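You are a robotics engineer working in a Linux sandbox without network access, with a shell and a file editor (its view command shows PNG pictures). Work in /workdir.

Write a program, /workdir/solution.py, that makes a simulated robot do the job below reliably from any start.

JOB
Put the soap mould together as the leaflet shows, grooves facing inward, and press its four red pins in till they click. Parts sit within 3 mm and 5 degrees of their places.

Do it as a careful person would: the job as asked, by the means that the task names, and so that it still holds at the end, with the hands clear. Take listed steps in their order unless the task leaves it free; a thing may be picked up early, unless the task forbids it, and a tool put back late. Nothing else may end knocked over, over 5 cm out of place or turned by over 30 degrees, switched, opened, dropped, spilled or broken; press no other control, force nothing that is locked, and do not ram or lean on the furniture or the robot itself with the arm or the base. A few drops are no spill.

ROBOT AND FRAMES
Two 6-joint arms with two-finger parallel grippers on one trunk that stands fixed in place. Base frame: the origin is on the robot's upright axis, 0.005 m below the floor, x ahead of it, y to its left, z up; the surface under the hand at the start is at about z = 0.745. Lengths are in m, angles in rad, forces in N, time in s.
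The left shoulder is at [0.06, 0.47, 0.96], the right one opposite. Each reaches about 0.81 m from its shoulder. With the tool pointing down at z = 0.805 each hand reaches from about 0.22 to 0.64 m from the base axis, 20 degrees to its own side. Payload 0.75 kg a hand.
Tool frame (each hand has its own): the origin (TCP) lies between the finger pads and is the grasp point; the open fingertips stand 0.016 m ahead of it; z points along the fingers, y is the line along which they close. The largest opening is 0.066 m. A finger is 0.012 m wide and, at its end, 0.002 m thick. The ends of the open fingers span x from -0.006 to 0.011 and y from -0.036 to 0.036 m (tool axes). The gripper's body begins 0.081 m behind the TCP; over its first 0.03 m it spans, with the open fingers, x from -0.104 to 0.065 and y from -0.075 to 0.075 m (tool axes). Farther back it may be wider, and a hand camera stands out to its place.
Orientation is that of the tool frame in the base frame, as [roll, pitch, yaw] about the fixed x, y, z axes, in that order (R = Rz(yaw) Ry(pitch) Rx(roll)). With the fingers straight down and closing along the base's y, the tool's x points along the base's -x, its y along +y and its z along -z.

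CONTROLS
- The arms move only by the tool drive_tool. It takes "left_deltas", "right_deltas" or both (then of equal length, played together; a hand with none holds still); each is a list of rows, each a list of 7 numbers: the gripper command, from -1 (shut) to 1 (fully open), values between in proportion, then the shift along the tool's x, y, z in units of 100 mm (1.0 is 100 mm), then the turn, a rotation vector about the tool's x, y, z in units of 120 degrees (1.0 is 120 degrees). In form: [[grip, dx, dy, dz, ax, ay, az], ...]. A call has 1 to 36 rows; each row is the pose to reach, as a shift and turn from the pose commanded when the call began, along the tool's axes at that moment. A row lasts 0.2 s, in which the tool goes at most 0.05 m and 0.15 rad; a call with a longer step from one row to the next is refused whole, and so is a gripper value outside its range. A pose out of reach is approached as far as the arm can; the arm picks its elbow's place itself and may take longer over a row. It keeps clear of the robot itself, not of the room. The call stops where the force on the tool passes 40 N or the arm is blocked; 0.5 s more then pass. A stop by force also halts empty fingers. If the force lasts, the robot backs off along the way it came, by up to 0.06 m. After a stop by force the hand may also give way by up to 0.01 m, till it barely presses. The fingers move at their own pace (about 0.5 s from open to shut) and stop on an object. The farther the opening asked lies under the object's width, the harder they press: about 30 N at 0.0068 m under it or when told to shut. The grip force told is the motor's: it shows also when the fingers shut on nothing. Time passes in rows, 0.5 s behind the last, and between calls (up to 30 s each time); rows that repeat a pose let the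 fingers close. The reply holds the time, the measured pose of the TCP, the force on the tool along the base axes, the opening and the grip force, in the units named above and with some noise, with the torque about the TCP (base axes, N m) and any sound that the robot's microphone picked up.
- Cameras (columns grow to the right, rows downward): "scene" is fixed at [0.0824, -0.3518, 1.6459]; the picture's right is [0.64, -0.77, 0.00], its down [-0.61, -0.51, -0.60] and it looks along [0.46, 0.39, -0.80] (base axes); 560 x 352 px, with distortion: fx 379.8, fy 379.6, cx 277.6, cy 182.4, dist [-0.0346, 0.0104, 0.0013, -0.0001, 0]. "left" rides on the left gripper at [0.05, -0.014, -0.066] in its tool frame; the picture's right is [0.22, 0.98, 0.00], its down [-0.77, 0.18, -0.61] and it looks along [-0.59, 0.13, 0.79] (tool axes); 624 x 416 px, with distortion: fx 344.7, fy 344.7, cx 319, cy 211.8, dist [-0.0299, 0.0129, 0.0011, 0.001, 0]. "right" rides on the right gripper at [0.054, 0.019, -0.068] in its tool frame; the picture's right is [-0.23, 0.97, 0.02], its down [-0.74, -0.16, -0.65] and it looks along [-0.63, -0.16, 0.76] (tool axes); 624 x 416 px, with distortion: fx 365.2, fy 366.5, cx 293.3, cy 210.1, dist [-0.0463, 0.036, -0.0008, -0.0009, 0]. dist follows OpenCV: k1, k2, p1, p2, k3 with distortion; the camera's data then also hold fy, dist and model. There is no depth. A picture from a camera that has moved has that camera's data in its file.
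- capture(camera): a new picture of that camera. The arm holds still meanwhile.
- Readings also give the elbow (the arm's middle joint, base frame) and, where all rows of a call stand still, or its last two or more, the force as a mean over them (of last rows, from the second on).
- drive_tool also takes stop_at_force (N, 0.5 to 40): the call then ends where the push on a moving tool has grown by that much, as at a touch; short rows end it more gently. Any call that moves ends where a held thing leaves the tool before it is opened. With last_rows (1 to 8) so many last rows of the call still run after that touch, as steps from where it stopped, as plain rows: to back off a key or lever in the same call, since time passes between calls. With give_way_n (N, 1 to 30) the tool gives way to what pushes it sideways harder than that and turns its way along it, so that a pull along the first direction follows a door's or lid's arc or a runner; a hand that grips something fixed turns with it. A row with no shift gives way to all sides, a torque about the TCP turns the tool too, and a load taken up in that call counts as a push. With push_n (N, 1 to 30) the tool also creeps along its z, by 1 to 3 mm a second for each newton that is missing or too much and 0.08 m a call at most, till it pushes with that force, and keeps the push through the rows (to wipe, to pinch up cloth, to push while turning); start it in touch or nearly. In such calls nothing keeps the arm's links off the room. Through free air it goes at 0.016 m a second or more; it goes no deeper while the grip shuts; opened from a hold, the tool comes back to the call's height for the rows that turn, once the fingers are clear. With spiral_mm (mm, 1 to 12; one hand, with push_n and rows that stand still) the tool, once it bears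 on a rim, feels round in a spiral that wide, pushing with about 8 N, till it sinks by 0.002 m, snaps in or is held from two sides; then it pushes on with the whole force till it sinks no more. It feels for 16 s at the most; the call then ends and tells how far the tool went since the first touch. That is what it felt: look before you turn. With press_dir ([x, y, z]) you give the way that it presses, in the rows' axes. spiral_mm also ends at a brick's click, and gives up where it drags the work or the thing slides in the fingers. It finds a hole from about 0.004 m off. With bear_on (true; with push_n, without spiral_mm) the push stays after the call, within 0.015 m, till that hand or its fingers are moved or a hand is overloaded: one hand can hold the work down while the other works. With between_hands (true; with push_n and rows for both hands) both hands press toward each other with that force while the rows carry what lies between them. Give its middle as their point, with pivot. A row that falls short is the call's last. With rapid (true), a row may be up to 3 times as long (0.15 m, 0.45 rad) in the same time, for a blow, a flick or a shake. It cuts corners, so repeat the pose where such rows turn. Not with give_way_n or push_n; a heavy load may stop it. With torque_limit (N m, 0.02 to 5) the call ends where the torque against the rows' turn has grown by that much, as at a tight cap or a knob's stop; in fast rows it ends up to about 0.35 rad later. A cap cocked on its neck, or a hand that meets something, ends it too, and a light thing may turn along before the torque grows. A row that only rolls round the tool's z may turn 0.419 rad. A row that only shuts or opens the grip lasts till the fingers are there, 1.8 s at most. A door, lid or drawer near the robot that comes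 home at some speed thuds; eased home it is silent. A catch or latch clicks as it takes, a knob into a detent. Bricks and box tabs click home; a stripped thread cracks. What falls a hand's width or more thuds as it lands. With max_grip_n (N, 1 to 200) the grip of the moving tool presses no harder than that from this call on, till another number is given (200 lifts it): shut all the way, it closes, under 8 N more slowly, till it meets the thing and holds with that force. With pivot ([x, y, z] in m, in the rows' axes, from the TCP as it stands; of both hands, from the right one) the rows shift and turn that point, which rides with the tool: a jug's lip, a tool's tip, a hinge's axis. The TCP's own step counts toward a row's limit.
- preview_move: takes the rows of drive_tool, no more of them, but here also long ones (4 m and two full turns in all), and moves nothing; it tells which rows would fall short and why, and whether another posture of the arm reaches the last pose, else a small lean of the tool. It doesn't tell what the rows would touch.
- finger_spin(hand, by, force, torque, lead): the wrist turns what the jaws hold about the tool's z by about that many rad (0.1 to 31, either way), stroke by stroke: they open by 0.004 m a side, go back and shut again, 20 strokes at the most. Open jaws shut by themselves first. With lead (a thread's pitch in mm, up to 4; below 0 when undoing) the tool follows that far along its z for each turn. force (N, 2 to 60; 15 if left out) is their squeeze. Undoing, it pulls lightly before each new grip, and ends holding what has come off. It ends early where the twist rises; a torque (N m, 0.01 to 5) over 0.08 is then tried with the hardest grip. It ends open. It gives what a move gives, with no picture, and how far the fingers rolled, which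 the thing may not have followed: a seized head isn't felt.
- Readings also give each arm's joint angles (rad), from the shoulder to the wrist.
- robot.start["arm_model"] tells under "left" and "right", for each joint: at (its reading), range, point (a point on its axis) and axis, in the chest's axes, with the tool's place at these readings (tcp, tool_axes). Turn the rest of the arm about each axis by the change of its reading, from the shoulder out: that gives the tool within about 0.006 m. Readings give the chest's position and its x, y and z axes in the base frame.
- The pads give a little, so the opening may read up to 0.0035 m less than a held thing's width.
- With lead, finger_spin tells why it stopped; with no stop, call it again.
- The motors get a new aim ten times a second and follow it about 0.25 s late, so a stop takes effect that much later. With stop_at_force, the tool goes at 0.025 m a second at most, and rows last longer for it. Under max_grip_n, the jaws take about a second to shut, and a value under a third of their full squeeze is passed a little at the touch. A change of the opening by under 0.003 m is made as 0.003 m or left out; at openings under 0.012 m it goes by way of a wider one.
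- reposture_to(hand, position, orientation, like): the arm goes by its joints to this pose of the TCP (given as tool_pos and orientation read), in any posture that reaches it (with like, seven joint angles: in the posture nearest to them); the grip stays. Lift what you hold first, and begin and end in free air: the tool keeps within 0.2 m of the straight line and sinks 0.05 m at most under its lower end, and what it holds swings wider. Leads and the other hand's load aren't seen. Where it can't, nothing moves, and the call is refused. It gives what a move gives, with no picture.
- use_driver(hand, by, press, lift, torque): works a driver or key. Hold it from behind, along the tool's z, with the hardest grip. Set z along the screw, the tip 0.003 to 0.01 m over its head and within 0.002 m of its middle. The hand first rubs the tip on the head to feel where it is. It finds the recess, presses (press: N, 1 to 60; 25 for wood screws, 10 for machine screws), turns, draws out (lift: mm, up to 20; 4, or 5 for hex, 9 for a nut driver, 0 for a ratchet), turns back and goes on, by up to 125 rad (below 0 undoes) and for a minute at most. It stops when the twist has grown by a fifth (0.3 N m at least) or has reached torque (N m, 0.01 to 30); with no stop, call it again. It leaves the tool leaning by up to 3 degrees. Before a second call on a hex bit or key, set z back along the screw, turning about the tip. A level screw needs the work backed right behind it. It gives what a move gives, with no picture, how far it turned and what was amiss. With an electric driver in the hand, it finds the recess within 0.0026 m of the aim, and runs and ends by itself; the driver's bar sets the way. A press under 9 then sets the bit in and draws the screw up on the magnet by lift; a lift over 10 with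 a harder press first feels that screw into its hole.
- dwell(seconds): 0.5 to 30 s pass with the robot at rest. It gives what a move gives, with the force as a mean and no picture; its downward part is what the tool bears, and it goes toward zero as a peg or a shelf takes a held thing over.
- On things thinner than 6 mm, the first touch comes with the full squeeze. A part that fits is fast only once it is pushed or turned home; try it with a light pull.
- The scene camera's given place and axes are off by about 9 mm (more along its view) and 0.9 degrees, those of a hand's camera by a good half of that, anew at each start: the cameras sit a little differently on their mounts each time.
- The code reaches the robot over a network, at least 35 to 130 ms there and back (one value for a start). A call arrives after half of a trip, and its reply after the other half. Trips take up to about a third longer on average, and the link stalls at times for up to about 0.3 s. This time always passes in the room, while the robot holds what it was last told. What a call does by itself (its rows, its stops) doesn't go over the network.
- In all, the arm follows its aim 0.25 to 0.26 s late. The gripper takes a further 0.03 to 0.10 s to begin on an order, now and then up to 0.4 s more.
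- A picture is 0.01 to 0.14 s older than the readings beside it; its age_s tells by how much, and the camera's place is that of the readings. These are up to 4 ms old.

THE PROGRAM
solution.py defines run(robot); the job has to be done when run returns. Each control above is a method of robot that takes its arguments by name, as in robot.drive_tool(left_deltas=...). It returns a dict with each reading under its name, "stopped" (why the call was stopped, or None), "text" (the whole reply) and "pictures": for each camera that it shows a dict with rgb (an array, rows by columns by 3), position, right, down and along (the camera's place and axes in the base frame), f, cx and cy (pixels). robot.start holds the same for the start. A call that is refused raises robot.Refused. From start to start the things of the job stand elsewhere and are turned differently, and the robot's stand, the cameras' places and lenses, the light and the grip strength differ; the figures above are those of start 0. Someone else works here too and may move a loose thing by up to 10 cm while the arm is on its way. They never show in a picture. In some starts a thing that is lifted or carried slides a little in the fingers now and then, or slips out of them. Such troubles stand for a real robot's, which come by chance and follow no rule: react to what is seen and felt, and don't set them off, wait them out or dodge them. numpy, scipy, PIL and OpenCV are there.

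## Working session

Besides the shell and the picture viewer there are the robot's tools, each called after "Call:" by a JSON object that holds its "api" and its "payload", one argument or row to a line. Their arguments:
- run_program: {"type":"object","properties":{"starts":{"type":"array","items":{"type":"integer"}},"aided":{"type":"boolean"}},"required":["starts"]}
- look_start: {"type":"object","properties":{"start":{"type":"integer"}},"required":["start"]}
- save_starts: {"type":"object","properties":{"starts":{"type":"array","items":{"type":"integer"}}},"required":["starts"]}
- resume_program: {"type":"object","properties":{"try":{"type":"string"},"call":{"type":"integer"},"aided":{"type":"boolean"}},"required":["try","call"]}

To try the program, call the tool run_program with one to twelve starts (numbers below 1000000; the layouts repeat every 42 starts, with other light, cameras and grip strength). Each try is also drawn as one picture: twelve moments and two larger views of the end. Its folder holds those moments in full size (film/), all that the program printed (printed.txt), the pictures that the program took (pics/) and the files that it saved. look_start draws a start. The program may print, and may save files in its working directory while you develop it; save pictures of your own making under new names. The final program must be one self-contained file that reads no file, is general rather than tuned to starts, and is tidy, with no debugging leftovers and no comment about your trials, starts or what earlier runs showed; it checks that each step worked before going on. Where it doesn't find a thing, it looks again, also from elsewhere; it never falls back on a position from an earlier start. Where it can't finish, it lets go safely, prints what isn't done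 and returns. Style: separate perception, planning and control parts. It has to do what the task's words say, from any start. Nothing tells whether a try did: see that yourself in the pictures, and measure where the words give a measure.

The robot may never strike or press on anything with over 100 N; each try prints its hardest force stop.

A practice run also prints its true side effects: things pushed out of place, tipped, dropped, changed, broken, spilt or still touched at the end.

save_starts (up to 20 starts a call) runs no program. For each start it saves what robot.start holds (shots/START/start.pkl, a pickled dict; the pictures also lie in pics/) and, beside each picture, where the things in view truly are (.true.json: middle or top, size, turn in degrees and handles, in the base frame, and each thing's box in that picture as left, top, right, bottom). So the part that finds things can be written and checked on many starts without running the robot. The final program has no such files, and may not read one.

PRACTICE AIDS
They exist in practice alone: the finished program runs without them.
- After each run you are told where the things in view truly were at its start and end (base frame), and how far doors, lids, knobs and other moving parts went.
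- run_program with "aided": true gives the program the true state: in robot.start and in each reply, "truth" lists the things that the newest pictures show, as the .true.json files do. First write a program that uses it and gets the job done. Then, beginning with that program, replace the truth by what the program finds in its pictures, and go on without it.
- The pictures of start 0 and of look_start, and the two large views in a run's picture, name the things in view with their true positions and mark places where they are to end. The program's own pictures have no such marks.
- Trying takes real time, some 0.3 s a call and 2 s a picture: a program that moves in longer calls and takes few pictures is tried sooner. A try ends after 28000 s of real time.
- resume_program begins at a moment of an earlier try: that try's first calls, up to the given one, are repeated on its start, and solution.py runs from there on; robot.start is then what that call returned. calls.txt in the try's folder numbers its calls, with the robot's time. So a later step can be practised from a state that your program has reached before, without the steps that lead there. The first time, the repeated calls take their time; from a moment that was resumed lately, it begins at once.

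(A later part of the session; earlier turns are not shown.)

```bash
cd /workdir && cat src/a_*.py src/b_*.py src/c_*.py
```

```text
"""Assembles the soap mould: long walls, short walls, pins, long dividers, short dividers.

Both arms are first calibrated on pictures of the mould's base. One hand then carries each part,
by way of the table or of the other hand where reach demands it, while the free hand's camera
watches it into its place.

Sections: geometry, models, perception, planning, control, and the job itself.
"""
import itertools
from contextlib import suppress
from dataclasses import dataclass

import cv2
import numpy as np
from scipy.optimize import least_squares, linear_sum_assignment
from scipy.spatial.transform import Rotation

MM = 1e-3
DEG = np.pi / 180
SIDES = ("left", "right")


class Setback(Exception):
    """A step did not work out; the caller may look again and retry."""


# ==================================================================================================
# Geometry: poses are 4 x 4 matrices; a twist is a shift and a rotation vector along the base axes
# ==================================================================================================

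def frame(rotation=np.eye(3), position=(0, 0, 0)):
    rotation, position = np.asarray(rotation), np.asarray(position)
    pose = np.zeros(np.broadcast_shapes(rotation.shape[:-2], position.shape[:-1]) + (4, 4))
    pose[..., :3, :3], pose[..., :3, 3], pose[..., 3, 3] = rotation, position, 1
    return pose


def shift(x=0.0, y=0.0, z=0.0):
    return frame(position=np.stack(np.broadcast_arrays(x, y, z), -1))


def turn(axis, angle):
    i, j = {"x": (1, 2), "y": (2, 0), "z": (0, 1)}[axis]
    pose = np.zeros(np.shape(angle) + (4, 4)) + np.eye(4)
    pose[..., i, i] = pose[..., j, j] = np.cos(angle)
    pose[..., j, i], pose[..., i, j] = np.sin(angle), -np.sin(angle)
    return pose


def inverse(pose):
    back = np.swapaxes(pose[..., :3, :3], -1, -2)
    return frame(back, -(back @ pose[..., :3, 3:])[..., 0])


def apply(pose, points):
    """Points (n x 3, or a single one) carried by a pose or by each of a stack of poses."""
    points = np.asarray(points, float)
    if points.ndim == 1:
        return pose[..., :3, :3] @ points + pose[..., :3, 3]
    return points @ np.swapaxes(pose[..., :3, :3], -1, -2) + pose[..., None, :3, 3]


def nudge(pose, twist):
    """The pose shifted, and turned about its own origin, by a twist."""
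    twist = np.asarray(twist, float)
    spin = Rotation.from_rotvec(twist[..., 3:]).as_matrix()
    return frame(spin @ pose[..., :3, :3], pose[..., :3, 3] + twist[..., :3])


def offset(pose, origin):
    """The twist that nudges origin to pose."""
    spin = Rotation.from_matrix(pose[..., :3, :3] @ np.swapaxes(origin[..., :3, :3], -1, -2))
    return np.concatenate([pose[..., :3, 3] - origin[..., :3, 3], spin.as_rotvec()], -1)


def length(vectors):
    return np.linalg.norm(vectors, axis=-1)


def unit(vectors):
    return vectors / (length(vectors)[..., None] + 1e-12)


def grid(*axes):
    """All combinations of the given values, one to a row."""
    return np.stack(np.meshgrid(*axes, indexing="ij"), -1).reshape(-1, len(axes))


def span(reach, step):
    """Evenly spaced values from -reach to reach, with 0 among them."""
    count = int(round(reach / step))
    return np.arange(-count, count + 1) * step


def yaw_of(pose):
    return np.arctan2(pose[..., 1, 0], pose[..., 0, 0])


def box_distance(points, low, high):
    """Signed distance of points from an axis-aligned box."""
    beyond = np.maximum(low - points, points - high)
    x, y, z = beyond[..., 0], beyond[..., 1], beyond[..., 2]
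    outside = np.sqrt(np.maximum(x, 0) ** 2 + np.maximum(y, 0) ** 2 + np.maximum(z, 0) ** 2)
    return outside + np.minimum(np.maximum(np.maximum(x, y), z), 0)


def box_entry(origin, rays, low, high):
    """How far rays go till they enter an axis-aligned box (inf if never), and the same per axis."""
    a, b = (low - origin) / rays, (high - origin) / rays
    near, far = np.minimum(a, b), np.maximum(a, b)
    enter = np.maximum(np.maximum(near[..., 0], near[..., 1]), near[..., 2])
    leave = np.minimum(np.minimum(far[..., 0], far[..., 1]), far[..., 2])
    return np.where((enter < leave) & (leave > 0), enter, np.inf), near
# ==================================================================================================
# Models: the arms and hands
# ==================================================================================================

SHOULDER = {"left": (0.06, 0.47, 0.96), "right": (0.06, -0.47, 0.96)}
UPPER_ARM, ELBOW_CRANK, FOREARM, WRIST_TO_TCP = 0.30585, 0.19595, 0.3, 0.1998
JOINT_LOW = np.array([-1.9, -1.0, 0.48, -2.4, 0.28, -2.97])  # well off the ends and singularities
JOINT_HIGH = np.array([1.9, 1.2, 2.6, 2.4, 2.12, 2.97])
REST = np.array([0, -0.4, 2.15, 0, 1.3, 0])  # a posture out of the way
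PLATFORM = np.array([[-1, -1, 0], [0.183, 1, 0.826]])  # kept free round the robot's body
FINGERTIP = 0.016  # ahead of the TCP
FULL_OPENING, EMPTY_OPENING = 0.066, 0.0009

# Expected size of the errors that calibration finds: joint zeros, shoulder mount, camera mount.
ERROR_SPREAD = np.array([0.012] * 3 + [0.035] * 3 + [0.005, 0.005, 0.002, 0.004, 0.004]
                        + [0.005] * 3 + [0.005] * 3)

# Cross-sections of a finger: z, half width, inner face, outer face (from the edge of the opening).
FINGER = np.array([[16, 6, 0, 2.2], [0, 12, 1.2, 7.5], [-20, 20, 2.8, 14], [-42, 29, 4.5, 21],
                   [-55, 28, 5.5, 25], [-62, 20, 5.5, 25], [-73, 20, 5.5, 25]]) * MM
FINGER_BALLS = np.array([[0, 2, 10, 8], [0, 4, -1, 12], [0, 7, -15, 17], [-10, 11, -34, 18],
                         [10, 11, -34, 18], [0, 14, -58, 26]]) * MM
# Balls (x, y, z, radius) round the gripper's rail, its motor, the wrist and the spare camera.
HAND_BALLS = np.array(
    [[x, y, -85, 19] for x in (-14, 12) for y in (-62, -37, -12, 12, 37, 62)]
    + [[-14, 0, -116, 32], [0, 0, -155, 42], [0, 0, -200, 40], [-55, 0, -125, 18]]
    + [[x, y, z, 17] for x, z in ((-103, -112), (-82, -121)) for y in (-11, 11)]) * MM


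def link_frames(joints):
    """The frames of the six joints and of the TCP, from the shoulder."""
    q = np.moveaxis(np.asarray(joints), -1, 0)
    steps = (turn("z", q[0]), turn("y", q[1] + ELBOW_CRANK),
             shift(z=UPPER_ARM) @ turn("y", q[2] - ELBOW_CRANK), shift(z=FOREARM) @ turn("z", q[3]),
             turn("y", q[4]), turn("z", q[5]), shift(z=WRIST_TO_TCP))
    return list(itertools.accumulate(steps, np.matmul))


def solve_joints(tcp):
    """Elbow-up joint angles for TCP poses from the shoulder; the arm is straight where too short."""
    wrist = tcp[..., :3, 3] - WRIST_TO_TCP * tcp[..., :3, 2]
    x, y, z = np.moveaxis(wrist, -1, 0)
    cosine = (x * x + y * y + z * z - UPPER_ARM ** 2 - FOREARM ** 2) / (2 * UPPER_ARM * FOREARM)
    waist, bend = np.arctan2(y, x), np.arccos(np.clip(cosine, -1, 1))
    lean = (np.arctan2(np.hypot(x, y), z)
            - np.arctan2(FOREARM * np.sin(bend), UPPER_ARM + FOREARM * np.cos(bend)))
    rest = turn("y", -lean - bend) @ turn("z", -waist) @ tcp
    return np.stack([waist, lean - ELBOW_CRANK, bend + ELBOW_CRANK,
                     np.arctan2(rest[..., 1, 2], rest[..., 0, 2]),
                     np.arccos(np.clip(rest[..., 2, 2], -1, 1)),
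                     np.arctan2(rest[..., 2, 1], -rest[..., 2, 0])], -1)


def joint_margin(joints):
    """How far the tightest joint lies inside its working range."""
    return np.minimum(joints - JOINT_LOW, JOINT_HIGH - joints).min(-1)


def finger_points(opening, heights):
    """Points on the edges of the two fingers (2 x n x 3) at these heights along the tool's z."""
    half, inner, outer = (np.interp(-heights, -FINGER[:, 0], FINGER[:, k]) for k in (1, 2, 3))
    points = np.concatenate([np.c_[x, y + opening / 2, heights]
                             for x in (-half, half) for y in (inner, outer)])
    return np.array([points, points * [1, -1, 1]])


class Arm:
    """What is known of one arm: its calibration and its present posture."""

    def __init__(self, side, eye, picture):
        self.side, self.nominal_eye = side, eye
        self.picture = picture  # any one from its camera, for the lens's data
        self.joints = np.zeros(6)
        self.opening = FULL_OPENING
        self.load, self.hold = None, np.eye(4)  # the part in the hand, and its pose from the TCP
        self.failures = 0  # setbacks with the present grasp
        self.set_errors(np.zeros(len(ERROR_SPREAD)))

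    @property
    def rest(self):
        """The posture out of the way, turned a little inward."""
        return REST - [0.15 * np.sign(SHOULDER[self.side][1]), 0, 0, 0, 0, 0]

    def set_errors(self, errors):
        self.errors = errors
        self.mount = nudge(shift(*SHOULDER[self.side]), np.r_[errors[6:11], 0])
        self.eye = nudge(self.nominal_eye, errors[11:])

    def tool(self, joints=None):
        """Where the TCP truly is at these joint readings."""
        joints = self.joints if joints is None else joints
        return self.mount @ link_frames(joints + self.errors[:6])[-1]

    def camera(self, joints=None):
        return self.tool(joints) @ self.eye

    def solve(self, tool):
        return solve_joints(inverse(self.mount) @ tool) - self.errors[:6]

    def jacobian(self, point):
        """The twist (6 x 6, about a point) that each joint gives in the present posture."""
        links = self.mount @ np.array(link_frames(self.joints + self.errors[:6])[:6])
        axes = links[range(6), :3, [2, 1, 1, 2, 1, 2]]
        return np.c_[np.cross(axes, point - links[:, :3, 3]), axes].T

    def hand_balls(self, opening):
        """Balls (x, y, z, radius) round the hand, in the tool's frame; the fingers' come first."""
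        fingers = FINGER_BALLS + [0, opening / 2, 0, 0]
        camera = np.r_[apply(self.eye, [0, 0, -0.012]), 0.016]
        return np.vstack([fingers, fingers * [1, -1, 1, 1], camera, HAND_BALLS])

    def clears(self, part, grasps):
        """For which grasps, given in the part's frame, the hand's body stays off the part."""
        body = self.hand_balls(0)[2 * len(FINGER_BALLS):]
        return (part.distance(apply(part.pose @ grasps, body[:, :3])) - body[:, 3]).min(1) > 0.004

    def balls(self, joints=None, opening=None, loaded=False):
        """Centres and radii of coarse balls round the whole arm, in one posture or in many."""
        joints = self.joints if joints is None else joints
        hand = self.hand_balls(self.opening if opening is None else opening)
        if loaded and self.load:
            load = self.load.balls()
            hand = np.r_[hand, np.c_[apply(self.hold, load[:, :3]), load[:, 3]]]
        links = link_frames(joints + self.errors[:6])
        forearm = np.outer(np.linspace(0, 0.85 * FOREARM, 7), [0, 0, 1])
        centres = np.concatenate([apply(self.mount @ links[-1], hand[:, :3]),
                                  apply(self.mount @ links[2], forearm)], -2)
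        return centres, np.r_[hand[:, 3], [0.045] * len(forearm)]
# ==================================================================================================
# Models: the kit. Measures are in mm; all of them scale together by a factor that is measured.
# A flat part has x along it, z up and its origin under its middle; a wall's grooves face +y.
# A pin has its origin at its point and z toward its head.
# ==================================================================================================

BOARD, LINER = (287.4, 222.3, 16.75), (212.0, 148.6, 3.9)
CORNER_X, CORNER_Y = 114.0, 82.3  # the pins' holes
WALL_THICKNESS, WALL_HEIGHT = 15.3, 41.8
NOTCH_WIDTH, NOTCH_DEPTH = 17.15, 21.5
NOTCH_PLAY, LINER_PLAY = 0.9, 0.35  # from its place, how far a wall may shift in a notch or to the liner
GROOVE_WIDTH, GROOVE_DEPTH = 4.4, 3.83
LONG_GROOVES, SHORT_GROOVES = (-64.5, -21.5, 21.5, 64.5), (-25.4, 25.4)
DIVIDER_THICKNESS, DIVIDER_HEIGHT, SLOT_WIDTH, SLOT_DEPTH = 3.0, 36.9, 3.6, 19.3
PIN_LENGTH, PIN_RADIUS, HEAD_LENGTH, HEAD_RADIUS = 70.0, 3.55, 18.3, 9.55
RIM, LAP, SHAFT = BOARD[2] + WALL_HEIGHT, WALL_HEIGHT - NOTCH_DEPTH, PIN_LENGTH - HEAD_LENGTH
PIN_SLOPE = (HEAD_RADIUS - PIN_RADIUS) / SHAFT  # of a pin that lies flat
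PIN_RIMS = ((1.8, 0.0, "steel", -90, -20),  # radius, z, material, how the faces below and above it slope
            (9.2, 52.0, "red", -90, 0), (9.55, 67.0, "red", 0, 45), (6.6, 70.0, "red", 45, 90))
BLOCK, HOLDER = (172.3, 34.3, 32.0), (176.3, 95.6, 18.6)
HOLDER_FLOOR = 8.8
LEAFLET, LEAFLET_LEAN = (460.0, 30.0, 350.0), 33 * DEG  # generous: it is only to be kept clear of

COLOURS = {"mat": (95, 140, 105), "wall": (230, 170, 105), "board": (185, 128, 90),
           "white": (235, 235, 232), "blue": (95, 160, 215), "red": (220, 50, 60),
           "steel": (190, 185, 180), "block": (125, 90, 70), "holder": (80, 60, 52),
           "hole": (45, 30, 20)}
MATERIAL = {name: index for index, name in enumerate(COLOURS)}
UNPAINTED = -1


def edge_samples(points, tangents, weight, paint=UNPAINTED):
    """Rows of point, tangent, weight, and the material that is known to lie on the left."""
    rows = np.empty((len(points), 8))
    rows[:, :3], rows[:, 3:6], rows[:, 6], rows[:, 7] = points * MM, tangents, weight, paint
    return rows


def circle(count):
    """Radial and tangential unit vectors round the z axis."""
    spokes = turn("z", np.arange(count) * 2 * np.pi / count)
    return spokes[:, :3, 0], spokes[:, :3, 1]


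class Shape:
    """A rigid shape: boxes that fill it, and sample points on its edges."""
    softness = 0.0  # how blurred its edges look

    def __init__(self):
        self.boxes = np.empty((0, 2, 3))
        self.materials = np.empty(0, int)
        self.samples = np.empty((0, 8))

    def outline(self, eye):
        """The edge samples that may show from this point of view."""
        return self.samples

    def add_box(self, low, high, material):
        self.boxes = np.concatenate([self.boxes, np.array([[low, high]]) * MM])
        self.materials = np.append(self.materials, MATERIAL[material])
        self.low, self.high = self.boxes[:, 0].min(0), self.boxes[:, 1].max(0)

    def add_edge(self, start, end, weight, trim):
        size, along = length(end - start), unit(end - start)
        trim = min(trim, size / 2)
        count = max(1, round((size - 2 * trim) / (1.2 if size < 6 else 2 if size < 20 else 4)))
        places = trim + (np.arange(count) + 0.5) / count * (size - 2 * trim)
        self.samples = np.r_[self.samples, edge_samples(start + np.outer(places, along), along, weight)]

    def add_holes(self, centres, radius):
        radial, tangent = circle(14)
        rims = [edge_samples(c + radius * radial, tangent, 1.5, MATERIAL["hole"]) for c in centres]
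        self.samples = np.vstack([self.samples, *rims])
        return self

    def add_solid(self, size, material, cuts=(), floor=0.0, trim=1.0, top=1.0, foot=0.3, upright=1.0):
        """A block less some box-shaped cuts; top, foot and upright weigh its kinds of edges."""
        low = np.array([-size[0] / 2, -size[1] / 2, floor])
        bounds = np.clip(np.reshape([(low, low + size), *cuts], (-1, 3)), low, low + size)
        planes = [np.unique(column) for column in bounds.T]
        middles = np.stack(np.meshgrid(*[(p[1:] + p[:-1]) / 2 for p in planes], indexing="ij"), -1)
        filled = np.ones(middles.shape[:3], bool)
        for cut_low, cut_high in cuts:
            filled &= ~((middles > cut_low) & (middles < cut_high)).all(-1)
        for i, layer in enumerate(filled):
            j, k = np.nonzero(layer)
            self.add_box((planes[0][i], planes[1][j.min()], planes[2][k.min()]),
                         (planes[0][i + 1], planes[1][j.max() + 1], planes[2][k.max() + 1]), material)
        for axis in range(3):
            cells = np.moveaxis(np.pad(filled, 1), axis, 2).astype(int)
            convex = cells[1:, 1:] + cells[:-1, 1:] + cells[1:, :-1] + cells[:-1, :-1] == 1
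            ends = np.argwhere(np.diff(convex, axis=2))
            ends = np.insert(ends[:, :2], axis, ends[:, 2], axis=1)
            for start, end in np.stack([planes[k][ends[:, k]] for k in range(3)], -1).reshape(-1, 2, 3):
                weight = upright if axis == 2 else foot if start[2] == floor else top
                if weight:
                    self.add_edge(start, end, weight, trim)
        return self


class PinShape(Shape):
    """A round pin, whose outline depends on the point of view."""
    softness = 0.8 * MM

    def __init__(self):
        super().__init__()
        neck, head = PIN_LENGTH - HEAD_LENGTH, 0.95 * HEAD_RADIUS
        self.add_box((-PIN_RADIUS, -PIN_RADIUS, 0), (PIN_RADIUS, PIN_RADIUS, neck), "steel")
        self.add_box((-head, -head, neck), (head, head, PIN_LENGTH), "red")

    def outline(self, eye):
        eye, neck, up = eye / MM, PIN_LENGTH - HEAD_LENGTH, np.array([0, 0, 1.0])
        facing, rows = unit(eye * [1, 1, 0]), []
        for sign in (-1, 1):
            aside = sign * np.cross(up, facing)
            shaft = PIN_RADIUS * aside + np.outer(np.arange(6, neck - 1, 1.5), up)
            to_head, rays = (neck + HEAD_LENGTH / 2) * up - shaft, unit(eye - shaft)
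            clear = length(np.cross(to_head, rays)) > 1.3 * HEAD_RADIUS
            rows.append(edge_samples(shaft[clear], sign * up, 0.5, MATERIAL["steel"]))
            flank = HEAD_RADIUS * aside + np.outer(np.arange(neck + 2, PIN_LENGTH - 3.5, 1.2), up)
            rows.append(edge_samples(flank, sign * up, 1.0, MATERIAL["red"]))
        for radius, height, material, *slopes in PIN_RIMS:
            radial, tangent = circle(int(8 + 3.4 * radius))
            rim = radius * radial + height * up
            lower, upper = (((np.cos(slope) * radial + np.sin(slope) * up) * (eye - rim)).sum(1) > 0
                            for slope in np.radians(slopes))
            shows = (lower != upper) & ((height > neck + 2) | (radial @ facing > -0.9))
            way = np.where(upper, 1, -1)[shows, None]
            rows.append(edge_samples(rim[shows], way * tangent[shows], 1.0, MATERIAL[material]))
        return np.vstack(rows)


def wall_shape(size, corner, grooves, notch_up):
    cuts = [((x - GROOVE_WIDTH / 2, WALL_THICKNESS / 2 - GROOVE_DEPTH, -1),
             (x + GROOVE_WIDTH / 2, 99, 99)) for x in grooves]
    bottom, top = (WALL_HEIGHT - NOTCH_DEPTH, 99) if notch_up else (-1, NOTCH_DEPTH)
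    cuts += [((x - NOTCH_WIDTH / 2, -99, bottom), (x + NOTCH_WIDTH / 2, 99, top))
             for x in (-corner, corner)]
    shape = Shape().add_solid((size, WALL_THICKNESS, WALL_HEIGHT), "wall", cuts)
    return shape.add_holes(grid((-corner, corner), [0], [bottom if notch_up else WALL_HEIGHT]), 4.3)


def divider_shape(size, material, slots, slots_up):
    bottom, top = (DIVIDER_HEIGHT - SLOT_DEPTH, 99) if slots_up else (-1, SLOT_DEPTH)
    cuts = [((x - SLOT_WIDTH / 2, -99, bottom), (x + SLOT_WIDTH / 2, 99, top)) for x in slots]
    return Shape().add_solid((size, DIVIDER_THICKNESS, DIVIDER_HEIGHT), material, cuts)


SHAPES = {
    "base": Shape().add_solid(BOARD, "board", trim=8, top=0.6, foot=0.25, upright=0)
                   .add_solid(LINER, "white", floor=BOARD[2], trim=3, foot=0, upright=0)
                   .add_holes(grid((-CORNER_X, CORNER_X), (-CORNER_Y, CORNER_Y), [BOARD[2]]), 4.0),
    "long wall": wall_shape(270.0, CORNER_X, LONG_GROOVES, True),
    "short wall": wall_shape(206.5, CORNER_Y, SHORT_GROOVES, False),
    "long divider": divider_shape(218.2, "white", LONG_GROOVES, True),
    "short divider": divider_shape(154.9, "blue", SHORT_GROOVES, False),
    "pin": PinShape(),
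    "block": Shape().add_solid(BLOCK, "block", trim=4, upright=0)
                    .add_holes(grid(LONG_GROOVES, [0], [BLOCK[2]]), 4.15),
    "holder": Shape().add_solid(HOLDER, "holder", trim=4, top=0.5, foot=0.15, upright=0),
    "leaflet": Shape().add_solid(LEAFLET, "white", top=0, foot=0, upright=0),
}


def seat(x, y, z, degrees=0):
    return shift(x * MM, y * MM, z * MM) @ turn("z", degrees * DEG)


# Where the parts belong on the base, in the leaflet's order. The base's +y points away from the robot.
SEATS = {
    "long wall": [seat(0, CORNER_Y, BOARD[2], 180), seat(0, -CORNER_Y, BOARD[2])],
    "short wall": [seat(CORNER_X, 0, BOARD[2], 90), seat(-CORNER_X, 0, BOARD[2], -90)],
    "pin": [seat(x, y, RIM - SHAFT) for y in (CORNER_Y, -CORNER_Y) for x in (-CORNER_X, CORNER_X)],
    "long divider": [seat(0, y, RIM - DIVIDER_HEIGHT) for y in SHORT_GROOVES[::-1]],
    "short divider": [seat(x, 0, RIM - DIVIDER_HEIGHT, 90) for x in LONG_GROOVES],
}
# The heights over its seat at which each kind has to slip into, or past, the parts of another kind.
GATES = {
    "long wall": ((LINER[2], "base"),),
    "short wall": ((WALL_HEIGHT, "long wall"), (LAP, "long wall"), (LINER[2], "base")),
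    "pin": ((SHAFT, "short wall"),),
    "long divider": ((DIVIDER_HEIGHT, "short wall"),),
    "short divider": ((DIVIDER_HEIGHT, "long wall"), (DIVIDER_HEIGHT - SLOT_DEPTH, "long divider")),
}


class Part:
    """One thing on the table, where it is believed to be."""

    def __init__(self, kind, pose, scale, seat=None):
        self.kind, self.pose, self.scale = kind, pose, scale
        self.seat = seat  # its index in SEATS once it is in the mould
        self.checked = False  # whether it has been seen to sit there properly
        self.quality = 1.0  # of the fit by which it was found
        self.pushes = 0  # that it has had to make it drop home

    @property
    def shape(self):
        return SHAPES[self.kind]

    @property
    def size(self):
        return (self.shape.high - self.shape.low) * self.scale

    @property
    def middle(self):
        return apply(self.pose, [0, 0, self.size[2] / 2])

    @property
    def top(self):
        return apply(self.pose, [0, 0, self.size[2]])

    @property
    def marks(self):
        """The points, in its own frame, by which its place is judged: the leading ones, then its top."""
        x, _, z = self.size
        ends = [[0, 0, 0]] if self.kind == "pin" else [[-x / 2, 0, 0], [x / 2, 0, 0]]
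        return np.array(ends + [[0, 0, z]])

    def balls(self):
        """Balls (x, y, z, radius) that roughly fill the part, in its own frame."""
        x, y, z = self.size
        if self.kind == "pin":
            shaft = [[0, 0, h, PIN_RADIUS] for h in range(3, 52, 8)]
            head = [0, 0, PIN_LENGTH - HEAD_LENGTH / 2, HEAD_RADIUS]
            return np.array(shaft + [head]) * MM * self.scale
        radius = min(y, z) / 2
        rows = [np.linspace(radius, side - radius, int((side - 2 * radius) / 0.014 + 1.9))
                for side in (x, y, z)]
        return grid(*rows, [radius]) - [x / 2, y / 2, 0, 0]

    def gap_to(self, other):
        balls = self.balls()
        return (other.distance(apply(self.pose, balls[:, :3])) - balls[:, 3]).min()

    def distance(self, points):
        """Signed distance of points from the part, leaving out its notches and grooves."""
        local = apply(inverse(self.pose), points) / self.scale
        shape = self.shape
        boxes = shape.boxes if len(shape.boxes) <= 2 else [(shape.low, shape.high)]
        return np.minimum.reduce([box_distance(local, *box) for box in boxes]) * self.scale


class Bench:
    """The robot's arms, the table and the things on it."""

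    def __init__(self, arms, table):
        self.arms, self.table = arms, table
        self.base, self.parts = None, []
        self.homes = {}  # the base and the block as they stood before they were moved
        self.outline = np.empty((0, 2))  # of the table's top
        self.fence = np.array([0.2, -0.98, 0]), 0.62  # a wary guess at the room's wall, till it is seen
        self.setbacks, self.dice = 0, np.random.default_rng(0)

    def other(self, arm):
        return self.arms[arm is self.arms[0]]

    @property
    def mould(self):
        return [self.base] + [part for part in self.parts if part.seat is not None]

    @property
    def resting(self):
        return [part for part in self.parts if all(part is not arm.load for arm in self.arms)]

    @property
    def loose(self):
        return [part for part in self.resting if part.seat is None and part.kind not in ("base", "leaflet")]

    @property
    def open_seats(self):
        taken = [(part.kind, part.seat) for part in self.parts if part.checked]
        return [(kind, k) for kind in SEATS for k in range(len(SEATS[kind])) if (kind, k) not in taken]

    @property
    def due_seats(self):
        """The open seats whose turn it is."""
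        return [seat for seat in self.open_seats if seat[0] == self.open_seats[0][0]]

    def whim(self, count):
        """Random costs, growing with the setbacks in a row, so that a plan that failed isn't repeated."""
        return self.setbacks * self.dice.random(count)

    def inset(self, point):
        """How far a point lies inside the table's outline."""
        return cv2.pointPolygonTest(self.outline, (float(point[0]), float(point[1])), True)

    def seat_pose(self, kind, index):
        local = SEATS[kind][index]
        return self.base.pose @ frame(local[:3, :3], local[:3, 3] * self.base.scale)

    def misses(self, part):
        """How far a seated part's marks are off their places, along the seat's axes."""
        return apply(inverse(self.seat_pose(part.kind, part.seat)) @ part.pose, part.marks) - part.marks

    def sits(self, part):
        """Whether a seated part is near enough its place; all but bare long walls are held in it if down."""
        bare = part.kind == "long wall" and self.is_free(part)
        limits = (5, 5, 2.4) if not bare else (2.2, 3.6, 2.4) if part.checked else (1.6, 2.6, 2.4)
        misses = self.misses(part) / MM
        return (np.c_[np.abs(misses[:, :2]), misses[:, 2]] < limits).all()

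    def is_free(self, part):
        """Whether a seated part could be taken out again."""
        covered = any(mate == part.kind for other in self.mould[1:] for _, mate in GATES[other.kind])
        return not covered and part.kind != "pin"

    def judge(self, part):
        """Counts a part that has been measured in its seat as done, as yet to be pushed, or as loose."""
        note("PLACED", part.kind, part.seat, self.sits(part), self.misses(part) / MM)  #DBG
        if part.kind == "pin":
            *aside, height = self.misses(part)[0] / MM
            stays = length(aside) < 5
            part.checked = stays and height < (2.5 if part.checked else 1.0)
        else:
            part.checked = self.sits(part) or not self.is_free(part)
            lodged = (np.abs(self.misses(part)) < np.array([14, 6, LAP + 7]) * MM).all()
            stays = part.checked or lodged and part.kind == "short wall"
        part.seat = part.seat if stays else None

    def crossings(self, kind, index, gate):
        """Where a seat meets the parts at one of its gates: the points as they should be and as they are."""
        seat, (height, mate_kind), pairs = self.seat_pose(kind, index), gate, []
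        if mate_kind == "base":
            reach = np.abs(SEATS[kind][index][:3, 0]) @ LINER / 2
            return np.array([apply(seat, grid((-reach, reach), [0], [height]) * MM * self.base.scale)] * 2)
        for mate in self.mould[1:]:
            home = self.seat_pose(mate.kind, mate.seat)
            along, across, up = apply(inverse(home) @ seat, [0, 0, height * MM * mate.scale])
            if mate.kind == mate_kind and (kind != "pin" or abs(across) < 0.01):
                pairs.append([apply(pose, [along, 0, up]) for pose in (home, mate.pose)])
        return np.swapaxes(pairs, 0, 1)

    def berth(self, kind, index, gate):
        """A seat's pose, moved with the parts that it meets at one of its gates."""
        points = self.crossings(kind, index, gate)[..., :2]
        (proper, actual), lines = points.mean(1), (points[:, -1] - points[:, 0]) @ [1, 1j]
        motion = shift(*actual) @ turn("z", np.angle(lines[1] * lines[0].conj())) @ shift(*-proper)
        return motion @ self.seat_pose(kind, index)

    def clearance(self, centres, radii, ignore=(), table=True):
        """How far each set of balls stays from the furniture and the resting things."""
        gaps = np.minimum(centres[..., 2] - self.table if table else 1.0, box_distance(centres, *PLATFORM))
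        gaps = np.minimum(gaps, self.fence[1] - centres @ self.fence[0])
        for part in self.resting:
            if part not in ignore:
                corners = apply(part.pose, grid(*zip(part.shape.low, part.shape.high)) * part.scale)
                low, high = corners.min(0) - 0.08, corners.max(0) + 0.08
                near = (centres[..., 2] < high[2]) & (centres[..., 0] > low[0])
                near &= (centres[..., 1] > low[1]) & (centres[..., 1] < high[1])
                gaps[near] = np.minimum(gaps[near], part.distance(centres[near]))
        return (gaps - radii).min(-1)
```

```bash
cd /workdir && cat src/d_*.py
```

```text
# ==================================================================================================
# Perception: fitting the models' edges to pictures
# ==================================================================================================

# Log colour to brightness, red against green, and yellow against blue.
OPPONENT = np.array([[1 / 3, 1 / 3, 1 / 3], [1.2, -1.2, 0], [0.5, 0.5, -1]], np.float32)
# Passes of a fit: how many pixels to search across each edge, and the shrinking match widths.
FINE = ((5, (2, 1.5, 1)), (3, (1, 0.8, 0.8)))
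WIDE = ((12, (6, 5, 4, 3, 2)),) + FINE
CAMERA_SLACK = (0.6 * MM, 0.002)  # how far a calibrated camera may be from where it is reckoned

# How materials look: where each of the three tones, taken against the mat, fades in and out.
LOOKS = {"mat": ((-1.0, -0.6, 0.4, 0.7), (-0.7, -0.5, -0.16, -0.08), (-0.25, -0.15, 0.15, 0.3)),
         "wall": ((-0.4, 0.5, 8, 9), (-0.1, 0.0, 0.65, 0.85), (0.12, 0.25, 8, 9)),
         "white": ((-0.2, 0.7, 8, 9), (-0.2, -0.1, 0.12, 0.22), (-0.2, -0.1, 0.12, 0.22)),
         "blue": ((-0.8, 0.5, 8, 9), (-9, -8, -0.15, -0.05), (-9, -8, -0.17, -0.08)),
         "block": ((-9, -8, 0.6, 0.9), (0.0, 0.1, 0.65, 0.85), (-0.1, 0.05, 0.6, 0.8)),
         "red": ((-1.6, -1.0, 8, 9), (0.55, 0.85, 8, 9), (-9, -8, 1.5, 2.0))}


def tone(rgb):
    return np.log(np.asarray(rgb, np.float32) + 12) @ OPPONENT.T


TONES = tone(list(COLOURS.values()))


def is_white(tones):
    return length(tones[..., 1:] - TONES[MATERIAL["white"], 1:]) < 0.01


def spread(position, angle):
    """Covariance of a twist that is equally unsure in all directions."""
    return np.diag([position ** 2] * 3 + [angle ** 2] * 3)


def flat_spread(position, yaw, height=0.05 * MM, tilt=1e-4):
    """Covariance of the twist of a thing that stands on a level surface."""
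    return np.diag(np.square([position, position, height, tilt, tilt, yaw]))


def camera_pose(picture):
    axes = np.array([picture["right"], picture["down"], picture["along"]]).T
    return frame(Rotation.from_matrix(axes).as_matrix(), picture["position"])


class View:
    """A picture with its camera's pose and a mask of where the robot hides the table."""

    def __init__(self, picture, arms, arm=None):
        self.rgb = np.ascontiguousarray(picture["rgb"], np.uint8)
        self.focal = np.array([picture["f"], picture.get("fy", picture["f"])])
        self.centre = np.array([picture["cx"], picture["cy"]])
        self.distortion = np.array(picture.get("dist", np.zeros(5)))
        self.arm, self.reckoned = arm, camera_pose(picture)
        self.postures = {each: (each.joints, each.opening) for each in arms}
        self.reckon()

    @property
    def joints(self):
        return self.postures[self.arm][0]

    def reckon(self):
        """Works out the camera's pose and the mask from the arms' present calibration."""
        self.pose = self.reckoned = self.arm.camera(self.joints) if self.arm else self.reckoned
        self.hidden = np.zeros(self.rgb.shape[:2], np.uint8)
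        for arm, posture in self.postures.items():
            self.hide(arm, *posture)
        self.hidden = cv2.dilate(self.hidden, np.ones((7, 7), np.uint8))
        self.hidden[:2] = self.hidden[-2:] = self.hidden[:, :2] = self.hidden[:, -2:] = 1

    def hide(self, arm, joints, opening):
        tool, heights = arm.tool(joints), np.linspace(FINGER[0, 0], FINGER[-1, 0], 16)
        for finger in finger_points(opening, heights):
            pixels, depth = self.project(apply(tool, finger).reshape(4, -1, 3))
            for k in range(len(heights) - 1):
                corners = pixels[:, k:k + 2][depth[:, k:k + 2] > 0.004]
                if len(corners) > 2:
                    hull = cv2.convexHull(np.round(corners).astype(np.int32))
                    cv2.fillConvexPoly(self.hidden, hull, 1)
                    cv2.polylines(self.hidden, [hull], True, 1, 7 if arm is self.arm else 1)
        if arm is not self.arm:
            centres, radii = arm.balls(joints, opening)
            body = apply(inverse(tool), centres)[:, 2] < -0.065
            for pixel, depth, radius in zip(*self.project(centres[body]), radii[body]):
                if depth > radius:
                    size = 1.1 * radius * self.focal[0] / depth
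                    cv2.circle(self.hidden, (int(pixel[0]), int(pixel[1])), int(size), 1, -1)

    def pixels(self, local):
        """Where points given in the camera's frame fall in the picture."""
        depth = np.maximum(local[..., 2], 1e-3)
        x, y = local[..., 0] / depth, local[..., 1] / depth
        k1, k2, p1, p2, k3 = self.distortion
        r = np.minimum(x * x + y * y, 1.8)
        gain, near = 1 + r * (k1 + r * (k2 + r * k3)), r < 1.8
        bent = np.stack([x * gain + near * (2 * p1 * x * y + p2 * (r + 2 * x * x)),
                         y * gain + near * (p1 * (r + 2 * y * y) + 2 * p2 * x * y)], -1)
        return bent * self.focal + self.centre

    def project(self, points):
        local = (points - self.pose[:3, 3]) @ self.pose[:3, :3]
        return self.pixels(local), local[..., 2]

    def shows(self, pixels):
        rows, columns = self.hidden.shape
        u = np.clip(pixels[..., 0] + 0.5, 0, columns - 1).astype(int)
        v = np.clip(pixels[..., 1] + 0.5, 0, rows - 1).astype(int)
        return self.hidden[v, u] == 0

    def colours(self, pixels):
        return cv2.remap(self.rgb, pixels.astype(np.float32), None, cv2.INTER_LINEAR,
                         borderMode=cv2.BORDER_REPLICATE).astype(np.float32)

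    def likeness(self, material):
        """How much each pixel looks like a material, from 0 to 1."""
        tones = tone(cv2.GaussianBlur(self.rgb, (3, 3), 0.6))
        green = tones[::4, ::4][(tones[::4, ::4, 1] < -0.1) & (self.hidden[::4, ::4] == 0)]
        tones -= (np.median(green, 0) if len(green) > 200 else TONES[MATERIAL["mat"]]) * [1, 0, 0.6]
        fades = [np.interp(tones[..., k], bounds, (0, 1, 1, 0)) for k, bounds in enumerate(LOOKS[material])]
        return np.prod(fades, 0, np.float32)


def cast_rays(eye, rays, parts):
    """How far each ray goes till it meets a part, and the tone expected there."""
    reach, tones = np.full(len(rays), np.inf), np.tile(TONES[MATERIAL["mat"]], (len(rays), 1))
    for part in parts:
        shape, axes = part.shape, part.pose[:3, :3]
        origin, local = (eye - part.pose[:3, 3]) @ axes / part.scale, rays @ axes / part.scale + 1e-12
        near = np.nonzero(box_entry(origin, local, shape.low, shape.high)[0] < reach)[0]
        if not len(near):
            continue
        entry, by_axis = box_entry(origin, local[near, None], shape.boxes[:, 0], shape.boxes[:, 1])
        first = np.nonzero(entry.min(1) < reach[near])[0]
        box, hit = entry[first].argmin(1), near[first]
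        reach[hit], axis = entry[first, box], by_axis[first, box].argmax(1)
        level = origin[axis] + local[hit, axis] * reach[hit]
        recessed = (level > shape.low[axis] + 1e-4) & (level < shape.high[axis] - 1e-4)
        tones[hit] = TONES[shape.materials[box]]
        tones[hit, 0] -= (np.abs(axes[2, axis]) < 0.5) * (0.5 + 0.35 * recessed)
    return reach, tones


class Trace:
    """A part's visible edge samples in one view, with the picture's edges found across them."""

    def __init__(self, view, part, scene, radius):
        self.view, self.part, self.radius = view, part, radius
        eye = view.pose[:3, 3]
        blockers = [p for p in scene if p is not part] + ([] if part.kind == "pin" else [part])
        rows = part.shape.outline(apply(inverse(part.pose), eye) / part.scale)
        points = apply(part.pose, rows[:, :3] * part.scale)
        pixels, depth = view.project(points)
        tangents, rays = rows[:, 3:6] @ part.pose[:3, :3].T, unit(points - eye)
        across = np.cross(tangents, rays)
        keep = np.nonzero(view.shows(pixels) & (depth > 0.02) & (length(across) > 0.25))[0]
        if len(keep):
            keep = keep[cast_rays(eye, rays[keep], blockers)[0] > length(points[keep] - eye) - 0.6 * MM]
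        self.count = len(keep)
        if not self.count:
            return
        rows, points, rays, across = rows[keep], points[keep], rays[keep], across[keep]
        aside = unit(across) * 1.5 / view.focal[0]
        left, right = np.split(cast_rays(eye, np.r_[rays + aside, rays - aside], blockers)[1], 2)
        paint = rows[:, 7].astype(int)
        left[paint != UNPAINTED] = TONES[paint[paint != UNPAINTED]]
        self.local, self.origin = rows[:, :3], pixels[keep]
        self.weight = rows[:, 6] * length(across) * (length(left - right) > 0.05)
        self.weight[is_white(left) & is_white(right)] *= 0.5
        along = unit(view.project(points + 1e-4 * tangents[keep])[0] - self.origin)
        coarseness = np.maximum(part.shape.softness * view.focal[0] / depth[keep, None], 1)
        self.normal = along[:, ::-1] * [1, -1] / coarseness
        self.find_edges(along * coarseness, left[:, None], right[:, None])

    def find_edges(self, along, left, right):
        """Rates colour steps across each sample by how well they agree with the expected step."""
        steps = span(self.radius + 2, 0.5)
        line = self.origin[:, None] + along[:, None, ::-1] * [1, -1] * steps[:, None]
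        profile = sum(self.view.colours(line + k * along[:, None]) for k in (-0.8, 0, 0.8)) / 3
        after, before = (profile[:, 4:] + profile[:, 3:-1]) / 2, (profile[:, :-4] + profile[:, 1:-3]) / 2
        change = (2 * (after - before) / (after + before + 24)) @ OPPONENT.T
        size = length(change) + 1e-6
        expected, least = left - right, 0.0
        if self.part.kind == "pin":  # it is glossy, and may show against anything
            expected, least = (left - tone(before)) * [0.25, 1, 1], 0.25
        agreement = np.clip(((change * unit(expected)).sum(2) / size - 0.1) / 0.6, least, 1)
        response = agreement * size ** 2 / (size ** 2 + 0.01) * self.view.shows(line[:, 2:-2])
        self.response = response[:, 1:-1]
        slope = length(after - before)
        a, b, c = slope[:, :-2], slope[:, 1:-1], slope[:, 2:]
        peak = (b > a) & (b >= c)
        place = np.where(peak, steps[3:-3] + 0.25 * (a - c) / np.minimum(a - 2 * b + c, -1e-6), 999)
        best = np.argsort(-self.response * peak, axis=1)[:, :4]
        self.strength = np.take_along_axis(self.response * peak, best, 1)
        self.place = np.take_along_axis(place, best, 1)

    def match(self, width):
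        """Pairs each sample with an edge; gives the misses in pixels and how much each counts."""
        view = self.view
        self.points = apply(self.part.pose, self.local * self.part.scale)
        pixels, depth = view.project(self.points)
        misses = ((pixels - self.origin) * self.normal).sum(1)[:, None] - self.place
        belief = self.strength * np.exp(-0.5 * np.minimum((misses / width) ** 2, 60))
        best = np.arange(self.count), belief.argmax(1)
        slant = (self.points - view.pose[:3, 3]) @ view.pose[:3, :2] / depth[:, None]
        pull = np.c_[self.normal, -(self.normal * slant).sum(1)] * (view.focal[0] / depth)[:, None]
        self.pull = pull @ view.pose[:3, :3].T
        return misses[best], self.weight * belief[best] ** 2 / (belief.sum(1) + 0.05)

    def slopes(self, pivot):
        """How the last misses change when the part moves by a twist about the pivot."""
        return np.c_[self.pull, np.cross(self.points - pivot, self.pull)]


def trace_all(views, parts, scene, radius):
    traces = (Trace(view, part, scene, radius) for view in views for part in parts)
    return [trace for trace in traces if trace.count]


@dataclass
class Fit:
    """How well the pictures bear out a fit."""
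    traces: list
    information: np.ndarray  # from the pictures alone, on the twists of the groups, then the views

    def evidence(self, *parts, width=1.0):
        """The weight of the edge samples that were found, and of all that should show."""
        traces = [t for t in self.traces if not parts or t.part in parts]
        return sum(t.match(width)[1].sum() for t in traces), sum(t.weight.sum() for t in traces)

    def quality(self, *parts):
        found, expected = self.evidence(*parts)
        return found / (expected + 15)


def fit(views, scene, groups=(), fixed=(), passes=FINE, slack=CAMERA_SLACK):
    """Adjusts the views' poses and those of some groups of parts until the edges agree.

    A group is a list of parts that move as one, with the covariance of its first part's twist.
    The fixed parts only serve to place the cameras; the scene's parts may hide others.
    """
    slot = {part: k for k, (parts, _) in enumerate(groups) for part in parts}
    movers = [parts[0] for parts, _ in groups] + list(views)
    homes = [parts[0].pose for parts, _ in groups] + [view.reckoned for view in views]
    priors = np.linalg.inv([covariance for _, covariance in groups] + [spread(*slack)] * len(views))
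    blocks = np.arange(6 * len(movers)).reshape(-1, 6)
    for radius, widths in passes:
        traces = trace_all(views, [*slot, *fixed], scene, radius)
        for width in widths:
            normal, push = np.zeros((blocks.size, blocks.size)), np.zeros(blocks.size)
            for trace in traces:
                miss, weight = trace.match(width)
                slopes, block = -trace.slopes(trace.view.pose[:3, 3]), blocks[movers.index(trace.view)]
                if trace.part in slot:
                    k = slot[trace.part]
                    slopes, block = np.c_[slopes, trace.slopes(movers[k].pose[:3, 3])], np.r_[block, blocks[k]]
                weighted = slopes.T * weight / width ** 2
                normal[np.ix_(block, block)] += weighted @ slopes
                push[block] -= weighted @ miss
            information = normal.copy()
            strays = offset(np.array([mover.pose for mover in movers]), np.array(homes))
            for block, prior, stray in zip(blocks, priors, strays):
                normal[np.ix_(block, block)] += prior
                push[block] -= prior @ stray
            twists = np.linalg.solve(normal, push).reshape(-1, 6)
            for (parts, _), twist in zip(groups, twists):
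                move_together(parts, nudge(parts[0].pose, twist))
            for view, twist in zip(views, twists[len(groups):]):
                view.pose = nudge(view.pose, twist)
    return Fit(traces, information)


def move_together(parts, pose):
    """Gives the first part this pose, and carries the others along."""
    motion = pose @ inverse(parts[0].pose)
    for part in parts[1:]:
        part.pose = motion @ part.pose
    parts[0].pose = pose


def best_twist(views, parts, scene, twists, pivot, radius, blur=2):
    """Of many small twists of some parts about a pivot, the one that lays most edges on edges."""
    traces = trace_all(views, parts, scene, radius)
    if not traces:
        return np.zeros(6)
    for trace in traces:
        trace.match(1.0)
    slopes = np.concatenate([trace.slopes(pivot) for trace in traces])
    response = np.concatenate([trace.response * trace.weight[:, None] for trace in traces])
    stride = 1 + len(slopes) * len(twists) // 4_000_000
    slopes, response = slopes[::stride], response[::stride].astype(np.float32)
    response = cv2.GaussianBlur(cv2.dilate(response, np.ones((1, 2 * blur + 1))), (4 * blur + 1, 1), blur)
    response[:, [0, -1]] = 0
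    column = np.clip(2 * (twists @ slopes.T + radius) + 0.5, 0, response.shape[1] - 1).astype(np.int16)
    modesty = 1 - 0.08 * length(twists / (np.abs(twists).max(0) + 1e-3))
    return twists[(response[np.arange(len(slopes)), column].sum(1) * modesty).argmax()]
```

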